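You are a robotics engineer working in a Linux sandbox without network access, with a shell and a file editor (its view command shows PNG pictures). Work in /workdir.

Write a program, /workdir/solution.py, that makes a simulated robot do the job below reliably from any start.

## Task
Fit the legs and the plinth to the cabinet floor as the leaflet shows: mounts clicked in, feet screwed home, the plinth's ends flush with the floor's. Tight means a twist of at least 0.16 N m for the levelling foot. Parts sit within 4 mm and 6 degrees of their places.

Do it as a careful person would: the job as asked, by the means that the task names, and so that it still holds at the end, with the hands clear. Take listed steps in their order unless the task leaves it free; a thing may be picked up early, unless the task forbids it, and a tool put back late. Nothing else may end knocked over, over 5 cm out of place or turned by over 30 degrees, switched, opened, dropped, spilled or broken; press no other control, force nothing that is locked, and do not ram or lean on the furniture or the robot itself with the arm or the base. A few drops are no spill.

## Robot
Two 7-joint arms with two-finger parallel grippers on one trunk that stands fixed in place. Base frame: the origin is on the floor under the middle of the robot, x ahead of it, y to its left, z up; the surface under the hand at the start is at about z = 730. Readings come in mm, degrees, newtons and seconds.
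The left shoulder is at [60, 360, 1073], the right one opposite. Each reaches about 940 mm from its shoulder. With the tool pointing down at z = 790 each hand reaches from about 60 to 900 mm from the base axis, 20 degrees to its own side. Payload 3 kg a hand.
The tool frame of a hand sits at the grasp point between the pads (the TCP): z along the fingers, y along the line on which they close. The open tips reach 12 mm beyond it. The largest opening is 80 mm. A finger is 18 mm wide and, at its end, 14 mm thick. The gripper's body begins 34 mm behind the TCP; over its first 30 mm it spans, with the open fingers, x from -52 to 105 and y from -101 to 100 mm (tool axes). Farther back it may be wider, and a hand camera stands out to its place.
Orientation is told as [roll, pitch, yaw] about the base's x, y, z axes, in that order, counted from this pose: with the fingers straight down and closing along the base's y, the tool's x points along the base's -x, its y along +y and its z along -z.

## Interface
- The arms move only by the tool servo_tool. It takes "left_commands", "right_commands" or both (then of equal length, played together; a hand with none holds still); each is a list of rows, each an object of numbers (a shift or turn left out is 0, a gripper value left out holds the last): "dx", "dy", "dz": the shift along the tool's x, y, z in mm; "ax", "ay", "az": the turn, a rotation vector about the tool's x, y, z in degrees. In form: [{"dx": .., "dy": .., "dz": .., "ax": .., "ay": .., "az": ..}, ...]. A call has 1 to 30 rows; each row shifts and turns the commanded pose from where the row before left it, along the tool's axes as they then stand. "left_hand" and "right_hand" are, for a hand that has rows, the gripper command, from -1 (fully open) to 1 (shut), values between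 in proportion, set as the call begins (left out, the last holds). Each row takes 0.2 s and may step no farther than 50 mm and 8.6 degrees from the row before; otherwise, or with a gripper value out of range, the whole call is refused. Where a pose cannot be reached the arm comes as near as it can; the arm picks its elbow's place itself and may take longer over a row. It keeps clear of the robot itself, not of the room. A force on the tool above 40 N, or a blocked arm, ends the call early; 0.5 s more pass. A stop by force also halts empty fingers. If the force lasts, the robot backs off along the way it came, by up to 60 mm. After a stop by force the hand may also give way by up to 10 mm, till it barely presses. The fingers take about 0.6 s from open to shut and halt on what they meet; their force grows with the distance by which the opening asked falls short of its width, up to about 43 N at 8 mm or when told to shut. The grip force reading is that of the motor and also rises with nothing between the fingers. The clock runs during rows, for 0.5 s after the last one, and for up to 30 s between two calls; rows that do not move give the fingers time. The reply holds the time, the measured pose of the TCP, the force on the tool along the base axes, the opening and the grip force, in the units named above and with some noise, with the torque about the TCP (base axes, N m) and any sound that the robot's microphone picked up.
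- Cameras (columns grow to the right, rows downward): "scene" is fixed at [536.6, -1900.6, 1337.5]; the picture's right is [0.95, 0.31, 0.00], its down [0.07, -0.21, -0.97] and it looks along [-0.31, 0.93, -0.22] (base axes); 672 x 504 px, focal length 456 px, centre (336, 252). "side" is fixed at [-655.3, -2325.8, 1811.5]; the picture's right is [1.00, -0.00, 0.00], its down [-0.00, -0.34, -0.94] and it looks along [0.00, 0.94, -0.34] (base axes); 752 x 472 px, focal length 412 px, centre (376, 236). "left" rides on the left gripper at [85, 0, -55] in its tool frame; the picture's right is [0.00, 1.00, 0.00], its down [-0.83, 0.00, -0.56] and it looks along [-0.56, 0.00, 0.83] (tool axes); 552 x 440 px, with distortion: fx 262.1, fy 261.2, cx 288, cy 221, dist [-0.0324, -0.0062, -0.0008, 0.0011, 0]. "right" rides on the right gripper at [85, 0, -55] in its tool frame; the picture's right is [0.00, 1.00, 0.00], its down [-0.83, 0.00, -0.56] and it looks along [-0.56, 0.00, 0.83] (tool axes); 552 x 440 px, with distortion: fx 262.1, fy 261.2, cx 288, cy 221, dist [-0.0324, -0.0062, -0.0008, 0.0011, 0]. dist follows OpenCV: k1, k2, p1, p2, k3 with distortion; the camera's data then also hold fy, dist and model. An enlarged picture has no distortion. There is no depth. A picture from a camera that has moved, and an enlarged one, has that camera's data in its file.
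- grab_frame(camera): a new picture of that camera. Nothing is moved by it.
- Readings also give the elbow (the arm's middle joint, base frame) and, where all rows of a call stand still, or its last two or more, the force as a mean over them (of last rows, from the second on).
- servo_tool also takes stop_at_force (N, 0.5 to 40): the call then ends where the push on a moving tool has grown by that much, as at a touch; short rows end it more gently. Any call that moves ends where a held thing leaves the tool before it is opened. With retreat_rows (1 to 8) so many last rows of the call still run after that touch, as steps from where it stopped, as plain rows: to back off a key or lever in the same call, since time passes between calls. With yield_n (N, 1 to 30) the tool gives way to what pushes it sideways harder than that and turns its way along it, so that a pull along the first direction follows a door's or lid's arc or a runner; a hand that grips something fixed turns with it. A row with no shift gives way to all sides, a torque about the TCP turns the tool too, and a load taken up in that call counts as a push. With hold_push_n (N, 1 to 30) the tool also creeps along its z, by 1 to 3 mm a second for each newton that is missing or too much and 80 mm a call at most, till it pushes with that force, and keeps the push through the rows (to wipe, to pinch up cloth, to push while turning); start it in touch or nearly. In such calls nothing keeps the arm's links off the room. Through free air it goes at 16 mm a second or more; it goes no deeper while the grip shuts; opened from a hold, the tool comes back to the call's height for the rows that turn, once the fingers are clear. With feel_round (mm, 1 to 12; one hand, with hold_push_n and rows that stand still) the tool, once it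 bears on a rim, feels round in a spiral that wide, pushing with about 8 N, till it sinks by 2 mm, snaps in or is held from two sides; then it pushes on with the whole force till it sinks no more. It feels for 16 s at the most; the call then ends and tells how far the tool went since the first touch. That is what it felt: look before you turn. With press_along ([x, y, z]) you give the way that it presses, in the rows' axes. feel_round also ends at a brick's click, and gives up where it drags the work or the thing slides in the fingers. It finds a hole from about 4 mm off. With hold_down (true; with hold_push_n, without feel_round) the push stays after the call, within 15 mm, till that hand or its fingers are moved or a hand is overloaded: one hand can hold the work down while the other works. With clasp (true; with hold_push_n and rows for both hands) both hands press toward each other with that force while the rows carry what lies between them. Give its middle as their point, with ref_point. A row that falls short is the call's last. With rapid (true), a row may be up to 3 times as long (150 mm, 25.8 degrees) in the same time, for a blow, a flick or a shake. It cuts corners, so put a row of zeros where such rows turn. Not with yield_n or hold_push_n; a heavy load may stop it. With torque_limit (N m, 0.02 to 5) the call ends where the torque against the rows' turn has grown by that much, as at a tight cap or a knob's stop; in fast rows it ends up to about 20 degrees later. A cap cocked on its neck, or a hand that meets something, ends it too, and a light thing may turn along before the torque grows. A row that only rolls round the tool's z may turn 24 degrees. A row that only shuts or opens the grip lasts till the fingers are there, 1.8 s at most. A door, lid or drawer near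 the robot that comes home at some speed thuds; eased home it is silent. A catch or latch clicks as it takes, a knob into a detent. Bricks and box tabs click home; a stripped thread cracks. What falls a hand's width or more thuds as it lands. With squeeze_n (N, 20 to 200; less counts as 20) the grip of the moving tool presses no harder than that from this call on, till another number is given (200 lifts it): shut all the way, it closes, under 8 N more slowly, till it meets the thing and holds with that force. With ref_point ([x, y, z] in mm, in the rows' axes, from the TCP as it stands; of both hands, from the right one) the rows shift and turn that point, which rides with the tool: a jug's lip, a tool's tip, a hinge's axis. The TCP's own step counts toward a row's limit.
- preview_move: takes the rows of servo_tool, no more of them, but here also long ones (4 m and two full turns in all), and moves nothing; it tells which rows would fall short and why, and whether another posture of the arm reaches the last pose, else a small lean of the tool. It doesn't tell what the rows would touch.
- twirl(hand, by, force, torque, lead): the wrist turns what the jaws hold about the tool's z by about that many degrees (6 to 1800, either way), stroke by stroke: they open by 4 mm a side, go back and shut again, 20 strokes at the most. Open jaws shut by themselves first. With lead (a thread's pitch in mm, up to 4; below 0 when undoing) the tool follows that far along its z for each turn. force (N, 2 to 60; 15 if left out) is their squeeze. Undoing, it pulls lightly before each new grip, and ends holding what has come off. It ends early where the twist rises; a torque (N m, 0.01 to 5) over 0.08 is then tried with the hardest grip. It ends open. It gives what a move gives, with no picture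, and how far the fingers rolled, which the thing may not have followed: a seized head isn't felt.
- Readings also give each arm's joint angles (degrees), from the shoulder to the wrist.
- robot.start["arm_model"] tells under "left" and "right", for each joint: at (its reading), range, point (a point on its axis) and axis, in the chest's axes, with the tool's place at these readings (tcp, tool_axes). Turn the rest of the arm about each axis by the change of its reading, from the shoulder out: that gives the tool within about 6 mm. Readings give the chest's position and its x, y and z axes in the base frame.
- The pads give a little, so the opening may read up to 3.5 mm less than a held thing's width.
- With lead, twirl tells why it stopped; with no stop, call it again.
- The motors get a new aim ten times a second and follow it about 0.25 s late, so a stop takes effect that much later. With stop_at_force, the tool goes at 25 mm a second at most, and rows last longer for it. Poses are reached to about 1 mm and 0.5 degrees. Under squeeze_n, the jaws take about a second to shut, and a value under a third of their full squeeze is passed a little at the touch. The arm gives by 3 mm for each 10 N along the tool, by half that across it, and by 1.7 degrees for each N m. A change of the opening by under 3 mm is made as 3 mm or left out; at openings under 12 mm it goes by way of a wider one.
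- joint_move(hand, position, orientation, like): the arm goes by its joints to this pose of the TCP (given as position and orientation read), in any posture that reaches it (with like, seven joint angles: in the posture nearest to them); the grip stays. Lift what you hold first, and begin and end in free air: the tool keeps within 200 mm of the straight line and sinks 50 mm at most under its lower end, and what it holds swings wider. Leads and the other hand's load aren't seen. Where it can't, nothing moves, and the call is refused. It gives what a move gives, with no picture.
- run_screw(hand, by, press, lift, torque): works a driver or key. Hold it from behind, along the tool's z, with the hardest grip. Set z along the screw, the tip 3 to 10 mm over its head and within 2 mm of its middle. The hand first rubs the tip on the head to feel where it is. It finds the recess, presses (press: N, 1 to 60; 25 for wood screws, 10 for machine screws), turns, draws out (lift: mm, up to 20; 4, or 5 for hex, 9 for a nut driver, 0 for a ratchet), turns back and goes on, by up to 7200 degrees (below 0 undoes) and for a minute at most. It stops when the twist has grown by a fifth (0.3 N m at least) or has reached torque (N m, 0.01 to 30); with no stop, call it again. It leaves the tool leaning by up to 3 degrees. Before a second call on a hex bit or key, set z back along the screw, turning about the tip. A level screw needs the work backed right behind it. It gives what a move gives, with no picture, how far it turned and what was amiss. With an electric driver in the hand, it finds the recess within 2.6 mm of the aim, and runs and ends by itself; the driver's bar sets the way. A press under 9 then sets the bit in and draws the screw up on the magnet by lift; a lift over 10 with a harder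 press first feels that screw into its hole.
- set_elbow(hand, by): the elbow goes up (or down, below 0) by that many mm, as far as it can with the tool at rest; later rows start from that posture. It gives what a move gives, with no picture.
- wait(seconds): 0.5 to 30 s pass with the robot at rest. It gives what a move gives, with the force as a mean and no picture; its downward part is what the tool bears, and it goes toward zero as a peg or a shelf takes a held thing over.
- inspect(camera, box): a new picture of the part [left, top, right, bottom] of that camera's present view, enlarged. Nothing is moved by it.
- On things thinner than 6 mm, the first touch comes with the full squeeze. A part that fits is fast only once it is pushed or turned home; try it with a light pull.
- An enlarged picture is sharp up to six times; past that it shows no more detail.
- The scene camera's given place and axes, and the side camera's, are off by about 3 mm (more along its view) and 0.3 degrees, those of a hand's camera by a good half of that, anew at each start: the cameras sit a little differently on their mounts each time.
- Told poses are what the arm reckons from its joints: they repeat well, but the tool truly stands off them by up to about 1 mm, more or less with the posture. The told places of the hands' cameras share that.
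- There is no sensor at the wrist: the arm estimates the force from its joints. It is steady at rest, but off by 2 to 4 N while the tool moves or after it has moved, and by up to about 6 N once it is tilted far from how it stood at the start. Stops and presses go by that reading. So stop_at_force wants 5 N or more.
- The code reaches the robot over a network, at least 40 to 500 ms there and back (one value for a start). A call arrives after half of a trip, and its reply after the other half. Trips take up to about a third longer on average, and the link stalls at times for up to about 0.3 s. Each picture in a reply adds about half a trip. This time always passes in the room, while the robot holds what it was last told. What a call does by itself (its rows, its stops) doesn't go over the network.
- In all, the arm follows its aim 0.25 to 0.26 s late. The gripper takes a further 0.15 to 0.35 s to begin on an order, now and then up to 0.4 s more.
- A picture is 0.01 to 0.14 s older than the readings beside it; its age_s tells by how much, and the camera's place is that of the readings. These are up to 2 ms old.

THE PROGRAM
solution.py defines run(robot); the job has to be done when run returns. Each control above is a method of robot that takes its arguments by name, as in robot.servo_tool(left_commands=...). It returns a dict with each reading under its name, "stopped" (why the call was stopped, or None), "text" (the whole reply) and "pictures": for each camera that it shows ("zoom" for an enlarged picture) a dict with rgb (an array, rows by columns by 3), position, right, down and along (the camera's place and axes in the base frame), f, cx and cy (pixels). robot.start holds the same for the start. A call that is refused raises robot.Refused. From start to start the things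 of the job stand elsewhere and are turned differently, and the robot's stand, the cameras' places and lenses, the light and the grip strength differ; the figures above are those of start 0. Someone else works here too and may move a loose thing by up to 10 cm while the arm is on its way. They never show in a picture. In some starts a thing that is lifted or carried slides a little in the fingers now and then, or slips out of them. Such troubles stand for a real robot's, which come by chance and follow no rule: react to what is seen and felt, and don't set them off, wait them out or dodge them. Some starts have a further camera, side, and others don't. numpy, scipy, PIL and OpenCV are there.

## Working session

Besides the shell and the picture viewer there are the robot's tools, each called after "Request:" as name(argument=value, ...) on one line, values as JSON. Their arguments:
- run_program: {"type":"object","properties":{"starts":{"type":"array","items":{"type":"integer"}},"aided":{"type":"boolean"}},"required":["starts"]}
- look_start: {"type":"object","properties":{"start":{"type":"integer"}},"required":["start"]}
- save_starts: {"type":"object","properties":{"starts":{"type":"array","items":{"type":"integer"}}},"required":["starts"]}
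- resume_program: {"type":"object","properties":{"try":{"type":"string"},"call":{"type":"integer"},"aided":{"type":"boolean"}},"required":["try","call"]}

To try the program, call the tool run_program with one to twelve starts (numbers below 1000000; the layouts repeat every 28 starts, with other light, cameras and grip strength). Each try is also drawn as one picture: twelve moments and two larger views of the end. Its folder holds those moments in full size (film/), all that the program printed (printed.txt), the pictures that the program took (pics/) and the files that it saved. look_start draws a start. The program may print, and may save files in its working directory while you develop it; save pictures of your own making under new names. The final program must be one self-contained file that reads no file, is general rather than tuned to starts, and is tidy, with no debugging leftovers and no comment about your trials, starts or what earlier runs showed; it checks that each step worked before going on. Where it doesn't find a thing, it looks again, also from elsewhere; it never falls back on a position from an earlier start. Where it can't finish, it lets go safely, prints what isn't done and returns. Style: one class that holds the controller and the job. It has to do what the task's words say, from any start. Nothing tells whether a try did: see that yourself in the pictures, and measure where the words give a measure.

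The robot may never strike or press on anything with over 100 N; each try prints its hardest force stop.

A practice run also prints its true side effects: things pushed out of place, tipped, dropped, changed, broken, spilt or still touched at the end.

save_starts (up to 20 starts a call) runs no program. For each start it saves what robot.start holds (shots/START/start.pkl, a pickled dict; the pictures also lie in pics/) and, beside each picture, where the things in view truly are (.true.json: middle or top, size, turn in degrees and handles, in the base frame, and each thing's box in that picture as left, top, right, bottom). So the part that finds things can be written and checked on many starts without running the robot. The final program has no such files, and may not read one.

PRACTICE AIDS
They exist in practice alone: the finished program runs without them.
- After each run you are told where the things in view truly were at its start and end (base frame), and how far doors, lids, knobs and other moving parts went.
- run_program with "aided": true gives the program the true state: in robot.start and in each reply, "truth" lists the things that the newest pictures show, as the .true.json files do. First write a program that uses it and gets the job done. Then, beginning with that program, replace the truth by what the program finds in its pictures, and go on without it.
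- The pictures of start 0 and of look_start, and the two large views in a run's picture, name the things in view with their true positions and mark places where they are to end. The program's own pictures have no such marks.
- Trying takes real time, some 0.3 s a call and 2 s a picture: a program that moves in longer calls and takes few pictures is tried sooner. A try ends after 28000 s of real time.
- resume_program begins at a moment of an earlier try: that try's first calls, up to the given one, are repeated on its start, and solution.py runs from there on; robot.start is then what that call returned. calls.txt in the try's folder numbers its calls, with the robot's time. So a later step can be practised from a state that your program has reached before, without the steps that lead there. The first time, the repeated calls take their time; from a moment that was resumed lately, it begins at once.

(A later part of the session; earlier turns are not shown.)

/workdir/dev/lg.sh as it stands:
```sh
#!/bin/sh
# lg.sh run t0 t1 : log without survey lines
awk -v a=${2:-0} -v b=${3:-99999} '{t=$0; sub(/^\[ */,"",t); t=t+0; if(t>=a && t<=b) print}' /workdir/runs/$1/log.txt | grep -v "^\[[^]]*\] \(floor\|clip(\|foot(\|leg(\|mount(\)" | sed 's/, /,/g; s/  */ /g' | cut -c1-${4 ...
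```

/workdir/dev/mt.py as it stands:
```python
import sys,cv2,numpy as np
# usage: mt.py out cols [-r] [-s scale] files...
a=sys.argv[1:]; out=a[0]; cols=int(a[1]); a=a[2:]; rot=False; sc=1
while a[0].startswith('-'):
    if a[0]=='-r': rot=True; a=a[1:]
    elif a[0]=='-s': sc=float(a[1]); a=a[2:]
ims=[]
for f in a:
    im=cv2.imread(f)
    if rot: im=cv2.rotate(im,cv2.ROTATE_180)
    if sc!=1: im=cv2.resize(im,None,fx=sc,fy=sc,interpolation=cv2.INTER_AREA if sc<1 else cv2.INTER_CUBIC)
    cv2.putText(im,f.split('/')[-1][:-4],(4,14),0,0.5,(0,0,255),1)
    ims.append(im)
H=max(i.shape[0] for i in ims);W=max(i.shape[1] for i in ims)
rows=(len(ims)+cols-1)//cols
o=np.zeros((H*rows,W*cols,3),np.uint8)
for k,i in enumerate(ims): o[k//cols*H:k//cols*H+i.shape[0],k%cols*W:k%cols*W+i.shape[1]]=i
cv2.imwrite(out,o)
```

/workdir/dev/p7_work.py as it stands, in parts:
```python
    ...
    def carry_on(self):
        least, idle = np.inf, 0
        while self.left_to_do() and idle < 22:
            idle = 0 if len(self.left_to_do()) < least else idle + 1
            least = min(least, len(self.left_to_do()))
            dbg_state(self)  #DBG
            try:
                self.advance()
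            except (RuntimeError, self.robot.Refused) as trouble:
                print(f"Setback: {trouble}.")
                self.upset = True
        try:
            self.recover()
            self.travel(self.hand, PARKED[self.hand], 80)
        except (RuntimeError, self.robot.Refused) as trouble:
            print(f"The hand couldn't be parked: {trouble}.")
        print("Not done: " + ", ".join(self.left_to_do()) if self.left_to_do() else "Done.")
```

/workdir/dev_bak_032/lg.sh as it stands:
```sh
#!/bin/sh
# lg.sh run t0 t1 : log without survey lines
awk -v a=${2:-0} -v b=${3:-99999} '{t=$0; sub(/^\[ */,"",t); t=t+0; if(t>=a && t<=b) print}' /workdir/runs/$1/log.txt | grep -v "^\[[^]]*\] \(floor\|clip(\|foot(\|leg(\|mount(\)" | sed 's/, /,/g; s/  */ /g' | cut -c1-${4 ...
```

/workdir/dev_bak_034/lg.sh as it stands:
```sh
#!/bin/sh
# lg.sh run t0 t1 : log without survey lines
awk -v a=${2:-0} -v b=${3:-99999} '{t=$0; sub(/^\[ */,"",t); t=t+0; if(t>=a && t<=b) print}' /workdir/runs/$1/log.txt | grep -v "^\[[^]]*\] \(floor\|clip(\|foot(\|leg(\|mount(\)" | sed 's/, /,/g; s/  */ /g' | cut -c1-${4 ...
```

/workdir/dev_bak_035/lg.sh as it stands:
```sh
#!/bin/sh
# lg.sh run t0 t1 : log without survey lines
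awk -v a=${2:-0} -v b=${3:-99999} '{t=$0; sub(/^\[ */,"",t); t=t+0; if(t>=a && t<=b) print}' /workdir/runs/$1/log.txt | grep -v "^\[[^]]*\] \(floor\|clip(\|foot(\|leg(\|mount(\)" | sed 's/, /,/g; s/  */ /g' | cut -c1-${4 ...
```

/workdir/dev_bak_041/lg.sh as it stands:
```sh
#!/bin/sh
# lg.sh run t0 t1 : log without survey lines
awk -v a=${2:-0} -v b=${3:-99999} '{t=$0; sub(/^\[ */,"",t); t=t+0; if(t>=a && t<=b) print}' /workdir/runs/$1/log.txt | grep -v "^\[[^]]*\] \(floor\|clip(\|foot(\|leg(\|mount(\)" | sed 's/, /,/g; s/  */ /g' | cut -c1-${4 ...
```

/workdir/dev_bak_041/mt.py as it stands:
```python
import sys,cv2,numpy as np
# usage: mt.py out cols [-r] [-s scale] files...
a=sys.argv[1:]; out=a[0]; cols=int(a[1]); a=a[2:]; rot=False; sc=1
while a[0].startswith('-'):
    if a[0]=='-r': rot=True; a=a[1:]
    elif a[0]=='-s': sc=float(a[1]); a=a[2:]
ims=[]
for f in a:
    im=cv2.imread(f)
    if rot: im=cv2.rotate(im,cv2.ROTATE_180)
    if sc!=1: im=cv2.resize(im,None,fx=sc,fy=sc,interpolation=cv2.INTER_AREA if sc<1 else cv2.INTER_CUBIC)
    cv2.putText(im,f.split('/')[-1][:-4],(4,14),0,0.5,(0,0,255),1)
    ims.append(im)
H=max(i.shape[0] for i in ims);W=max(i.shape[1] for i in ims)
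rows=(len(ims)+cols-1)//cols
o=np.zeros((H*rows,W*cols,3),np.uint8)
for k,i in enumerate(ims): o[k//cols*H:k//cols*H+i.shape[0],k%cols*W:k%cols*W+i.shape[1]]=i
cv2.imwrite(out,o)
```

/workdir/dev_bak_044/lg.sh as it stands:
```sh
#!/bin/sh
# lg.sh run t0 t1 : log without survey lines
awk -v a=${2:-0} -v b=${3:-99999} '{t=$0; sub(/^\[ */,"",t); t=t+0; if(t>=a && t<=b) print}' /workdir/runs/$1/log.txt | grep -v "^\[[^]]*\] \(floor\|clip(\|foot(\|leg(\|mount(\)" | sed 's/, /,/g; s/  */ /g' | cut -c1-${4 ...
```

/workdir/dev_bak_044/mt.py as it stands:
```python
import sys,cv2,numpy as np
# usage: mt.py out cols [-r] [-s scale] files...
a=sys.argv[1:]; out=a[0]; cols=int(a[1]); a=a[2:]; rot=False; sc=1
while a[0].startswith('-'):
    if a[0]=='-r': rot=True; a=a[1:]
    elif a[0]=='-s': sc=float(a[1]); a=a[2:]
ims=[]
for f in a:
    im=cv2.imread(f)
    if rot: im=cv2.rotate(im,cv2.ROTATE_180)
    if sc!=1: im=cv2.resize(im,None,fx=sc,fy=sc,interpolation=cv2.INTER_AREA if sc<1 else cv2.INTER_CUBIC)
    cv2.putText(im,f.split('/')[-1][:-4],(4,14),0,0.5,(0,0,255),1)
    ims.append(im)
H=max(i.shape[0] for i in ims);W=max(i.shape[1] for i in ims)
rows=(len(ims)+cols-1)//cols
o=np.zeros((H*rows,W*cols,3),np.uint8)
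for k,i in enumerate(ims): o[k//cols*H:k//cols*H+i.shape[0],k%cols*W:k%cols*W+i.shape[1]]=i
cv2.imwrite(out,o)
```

```bash
cd /workdir; grep -E "^ +(14[0-9]|15[0-8])\." runs/044_start26/moves.txt | sed 's/stopped in row/STOP/; s/the force on.*one//' | cut -c1-150; dev/lg.sh 044_start26 100 131 150; grep -E "^ +(87[6-9]|88[0-3])\." runs/044_start18/moves.txt | cut -c1-170; python3 dev/mt.py /tmp/s.png 3 runs/044_start26/f008.jpg runs/044_start18/f053.jpg runs/044_start24/f127.jpg
```

```text
  140.6   servo_tool left [423.5, 223.6, 801.2] F[1.4, 0.3, -1.9] gap 29.2   [0.0, 7.5, -74.1] []
  144.9   servo_tool left [396.1, -193.5, 995.1] F[-0.3, 0.3, -1.5] gap 29.2   [0.1, -12.5, -99.6] []
  148.1   servo_tool left [545.6, -93.7, 950.4] F[0.9, -0.1, 0.0] gap 29.2   [-0.2, 7.4, -90.0] []
  150.7   servo_tool left [546.8, -94.0, 826.9] F[-0.4, 1.9, 9.8] gap 29.2   [-0.1, 7.0, -90.0] []
  151.6   servo_tool left [547.3, -94.2, 826.7] F[-2.5, 4.9, 18.0] gap 29.2   [0.0, 6.6, -90.0] []
  153.4   servo_tool left [550.7, -72.9, 820.6] F[0.3, 0.4, -1.4] gap 29.6  STOP 5 (left hand):  [0.0, 7.0, -89.7] []
  154.3   servo_tool left [550.1, -74.1, 822.6] F[0.2, 0.1, -1.5] gap 29.6   [0.1, 7.0, -89.8] []
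  156.3   servo_tool left [549.7, -74.2, 950.1] F[-0.1, -0.9, -0.9] gap 29.6   [0.0, 7.0, -89.7] []
  157.2   servo_tool left [550.5, -72.6, 947.7] F[0.1, -1.0, -0.5] gap 29.6   [0.0, 7.0, -89.7] []
[ 103s] f003 held mount 0.75 d[0.1,-1.1,-4.8] r[-0.2,6.4,0.0]
[ 103s] f004 seat floor 0.98 d[-1.7,-1.0,1.7] r[0.0,0.0,-0.5]
[ 108s] hover 1 miss [-0.08 -0.05 -0.28] [-0.2 -0.15 -0.2 ]
[ 113s] enter mount [0.53,0.24,1.37] (rim 10.6) [ 1.8 -0.6 0.9]
[ 118s] servo_tool left [641.4,161.4,780.9] F[1.5,4.1,30.5] gap 29.2 snap 
[ 118s] pressed [ 2.71 0.06 -2. ] [ 1.5 4.1 30.5] snap
[ 125s] f005 fitted mount 0.88 d[-0.2,-0.4,-1.5] r[0.0,0.2,-0.2]
[ 125s] pick mount [422.0,223.0,749.0] lean 0 left yaw -72 tilt 8 z 762.4 cost 1.8 real 215
  877.4   servo_tool right [693.7, -75.6, 841.6] F[-0.3, -0.1, 1.4] gap 43.7   [11.4, 3.3, 27.7] ['right_hand']
  878.8   servo_tool right [690.5, -69.8, 809.3] F[0.5, -0.2, -0.5] gap 43.7   [11.4, 3.3, 27.7] []
  880.8   servo_tool right [688.7, -64.5, 779.7] F[-2.2, -0.1, 4.9] gap 43.5   [11.3, 3.3, 27.7] ['stop_at_force']
  881.5   servo_tool right [688.7, -64.5, 779.7] F[-1.7, 0.2, 4.9] gap 43.5   [11.3, 3.3, 27.6] ['stop_at_force']
  882.3   servo_tool right [688.7, -64.5, 779.8] F[-0.4, 0.6, 1.3] gap 43.5   [11.4, 3.3, 27.7] []
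```

View /tmp/s.png

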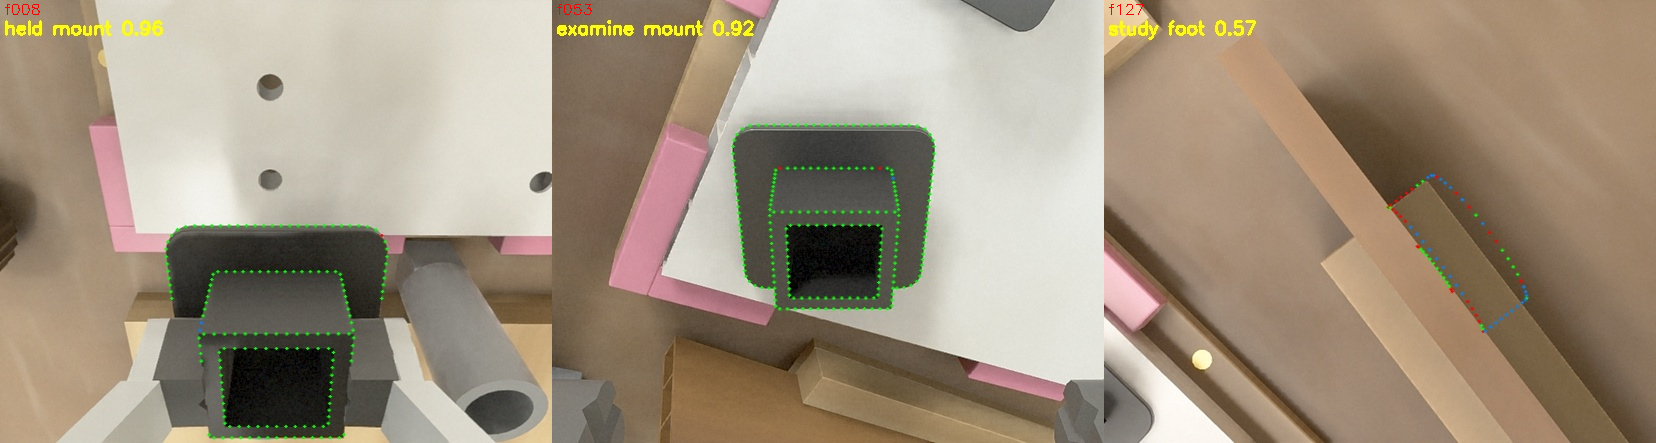

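```bash
cd /workdir; dev/lg.sh 044_start27 1200 1356 150 | grep -v route; grep -E "^ +(133[5-9]|134[0-9]|135[0-5])\." runs/044_start27/moves.txt | cut -c1-120; for s in 8 11 12; do echo "== $s"; grep -E "Setback|shove" runs/044_start$s/log.txt | cut -c1-100 | tr '\n' ';' | sed 's/  */ /g; s/Setback: //g'; echo; done; grep -h "way \[" runs/044_start{8,11,12,24,27}/log.txt | wc -l
```

```text
[ 1207s] f108 held leg 0.86 d[0.4,0.3,0.7] r[-0.4,0.3,-27.7]
[ 1218s] f109 examine leg 0.86 d[-0.1,0.2,-0.6] r[-0.2,-0.0,3.4]
[ 1218s] awkward [('leg',[940.0,-322.0,770.0],None),('leg',[891.0,-75.0,769.0],None)]
[ 1218s] pick leg [891.0,-75.0,769.0] lean 0 right yaw -167 tilt 30 z 796.2 cost 4.0 real 1307
[ 1234s] f110 examine leg 0.74 d[0.0,-0.2,-0.5] r[-0.1,-0.1,-31.2]
[ 1250s] servo_tool right [564.8,-75.9,950.2] F[-0.9,0.8,-2.6] gap 0.0 thud stopped in row 20 (right hand): the held thing left the tool; the commande
[ 1250s] Setback: the hand met something: stopped in row 20 (right hand): the held thing left the tool; the commanded pose is now the measured one.
[ 1296s] strays [('leg',1844,[333.0,-72.0,742.0],87),('leg',-535,[569.0,89.0,766.0],157)]
[ 1320s] f111 study leg 0.88 d[-2.1,3.1,3.9] r[0.8,-9.8,3.8] at [331.0,-69.0,746.0] l89 true t leg [-0.0,-0.0,-1.0] l90
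[ 1320s] f112 study leg 0.88 d[-2.1,3.1,3.9] r[0.8,-9.8,3.8] at [331.0,-69.0,746.0] l89 true t leg [-0.0,-0.0,-1.0] l90
[ 1320s] awkward [('leg',[940.0,-322.0,770.0],None),('leg',[331.0,-69.0,746.0],None)]
[ 1320s] pick leg [331.0,-69.0,746.0] lean 89 right yaw 107 tilt 52 z 748.1 cost 3.4 real 1397
[ 1340s] f113 examine leg 0.80 d[0.2,-1.0,-2.1] r[-0.9,-1.2,0.2] at [331.0,-70.0,744.0] l90 true t leg [-0.0,1.0,1.0] l90
[ 1354s] servo_tool right [321.6,-37.5,949.4] F[-0.7,-0.4,-2.5] gap 14.6 thud,thud stopped in row 10 (right hand): the held thing left the tool; the c
[ 1354s] Setback: the hand met something: stopped in row 10 (right hand): the held thing left the tool; the commanded pose is now the measured one.
[ 1355s] servo_tool right [321.5,-37.1,949.7] F[-0.9,0.3,-2.6] gap 0.0 thud 
 1337.1   servo_tool right [323.6, -40.5, 949.3] F[-3.5, -1.3, -3.7] gap 79.9   [-0.2, 52.0, 106.3] ['right_hand']
 1340.0   servo_tool right [323.6, -39.9, 812.8] F[-3.4, 0.6, -3.0] gap 79.9   [-0.2, 51.7, 106.3] ['right_hand']
 1343.0   servo_tool right [323.2, -40.9, 812.3] F[-3.8, 0.9, -3.9] gap 42.9   [0.3, 45.3, 106.7] ['right_hand']
 1344.6   servo_tool right [323.4, -41.1, 781.2] F[-2.1, 1.1, -3.3] gap 42.9   [0.3, 45.4, 106.7] []
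 1347.1   servo_tool right [323.1, -41.2, 746.8] F[-1.7, 1.5, -2.9] gap 42.9   [0.3, 45.3, 106.7] ['stop_at_force']
 1349.5   servo_tool right [322.8, -41.9, 746.7] F[-2.0, 1.3, -3.5] gap 28.1   [-0.3, 45.3, 106.4] ['right_hand']
 1351.3   servo_tool right [322.8, -41.9, 786.7] F[-3.7, 1.4, -4.9] gap 28.1   [-0.3, 45.2, 106.3] []
 1354.3   servo_tool right [321.6, -37.5, 949.4] F[-0.7, -0.4, -2.5] gap 14.6 thud, thud stopped in row 10 (right hand):
 1355.4   servo_tool right [321.5, -37.1, 949.7] F[-0.9, 0.3, -2.6] gap 0.0 thud  [11.4, 8.5, 120.0] []
== 8
[ 332s] dropped.;[ 498s] dropped.;[ 766s] dropped.;[ 1085s] the hand met something: stopped in row 4 (right hand): the held thing left the too;[ 1280s] dropped.;[ 1398s] dropped.;[ 1660s] shove leg left [590.6, -84.2, 760.2] yaw 60.0 lean 150.0 -> [676. -84. 760.];[ 1797s] shove leg right [705.1, -86.1, 771.5] yaw -90.0 lean 180.0 -> [677. -86. 757.];[ 1912s] shove leg right [694.9, -77.2, 775.0] yaw 123.7 lean 150.0 -> [667. -77. 760.];[ 2025s] shove leg left [684.1, -82.2, 775.3] yaw 93.7 lean 150.0 -> [656. -82. 760.];[ 2154s] shove leg right [657.7, -72.7, 778.8] yaw -123.7 lean 150.0 -> [630. -73. 764.];[ 2267s] shove leg right [663.5, -81.3, 770.4] yaw -90.0 lean 180.0 -> [635. -81. 755.];[ 2382s] shove leg left [658.1, -82.2, 770.1] yaw 90.0 lean 180.0 -> [630. -82. 755.];[ 2521s] shove leg right [620.3, -86.0, 755.7] yaw -90.0 lean 180.0 -> [705. -86. 756.];[ 2644s] shove leg right [797.1, -83.2, 774.8] yaw -86.3 lean 150.0 -> [825. -83. 760.];
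== 11
[ 511s] dropped.;[ 797s] dropped.;[ 861s] dropped.;[ 1496s] the plinth wasn't seen at its clips.;
== 12
[ 217s] dropped.;[ 372s] dropped.;[ 478s] dropped.;[ 1089s] the clip found no way onto its mount.;[ 2109s] dropped.;
100
```

```bash
cd /workdir && ls && wc -l dev/p*.py && cat dev/build.sh
```

```text
dev
dev_bak_032
dev_bak_034
dev_bak_035
dev_bak_041
dev_bak_044
pics
runs
shots
solution.py
start0
   311 dev/p1_geom.py
    97 dev/p2_models.py
   292 dev/p3_find.py
   170 dev/p4_plan.py
  1028 dev/p5_ctrl.py
   112 dev/p6_plinth.py
    49 dev/p7_work.py
     4 dev/p9_run.py
  2063 total
#!/bin/sh
# build.sh            : debug build      build.sh final : clean build      build.sh file.py : experiment instead of p9
cd /workdir
if [ "$1" = final ]; then cat dev/p[0-9]_*.py | grep -v '#DBG' > solution.py
elif [ -n "$1" ]; then cat dev/p[0-8]_*.py dev/x_dbg.py "$1" > solution.py
else cat dev/p[0-8]_*.py dev/x_dbg.py dev/p9_run.py > solution.py; fi
python3 -m py_compile solution.py && rm -rf __pycache__
```

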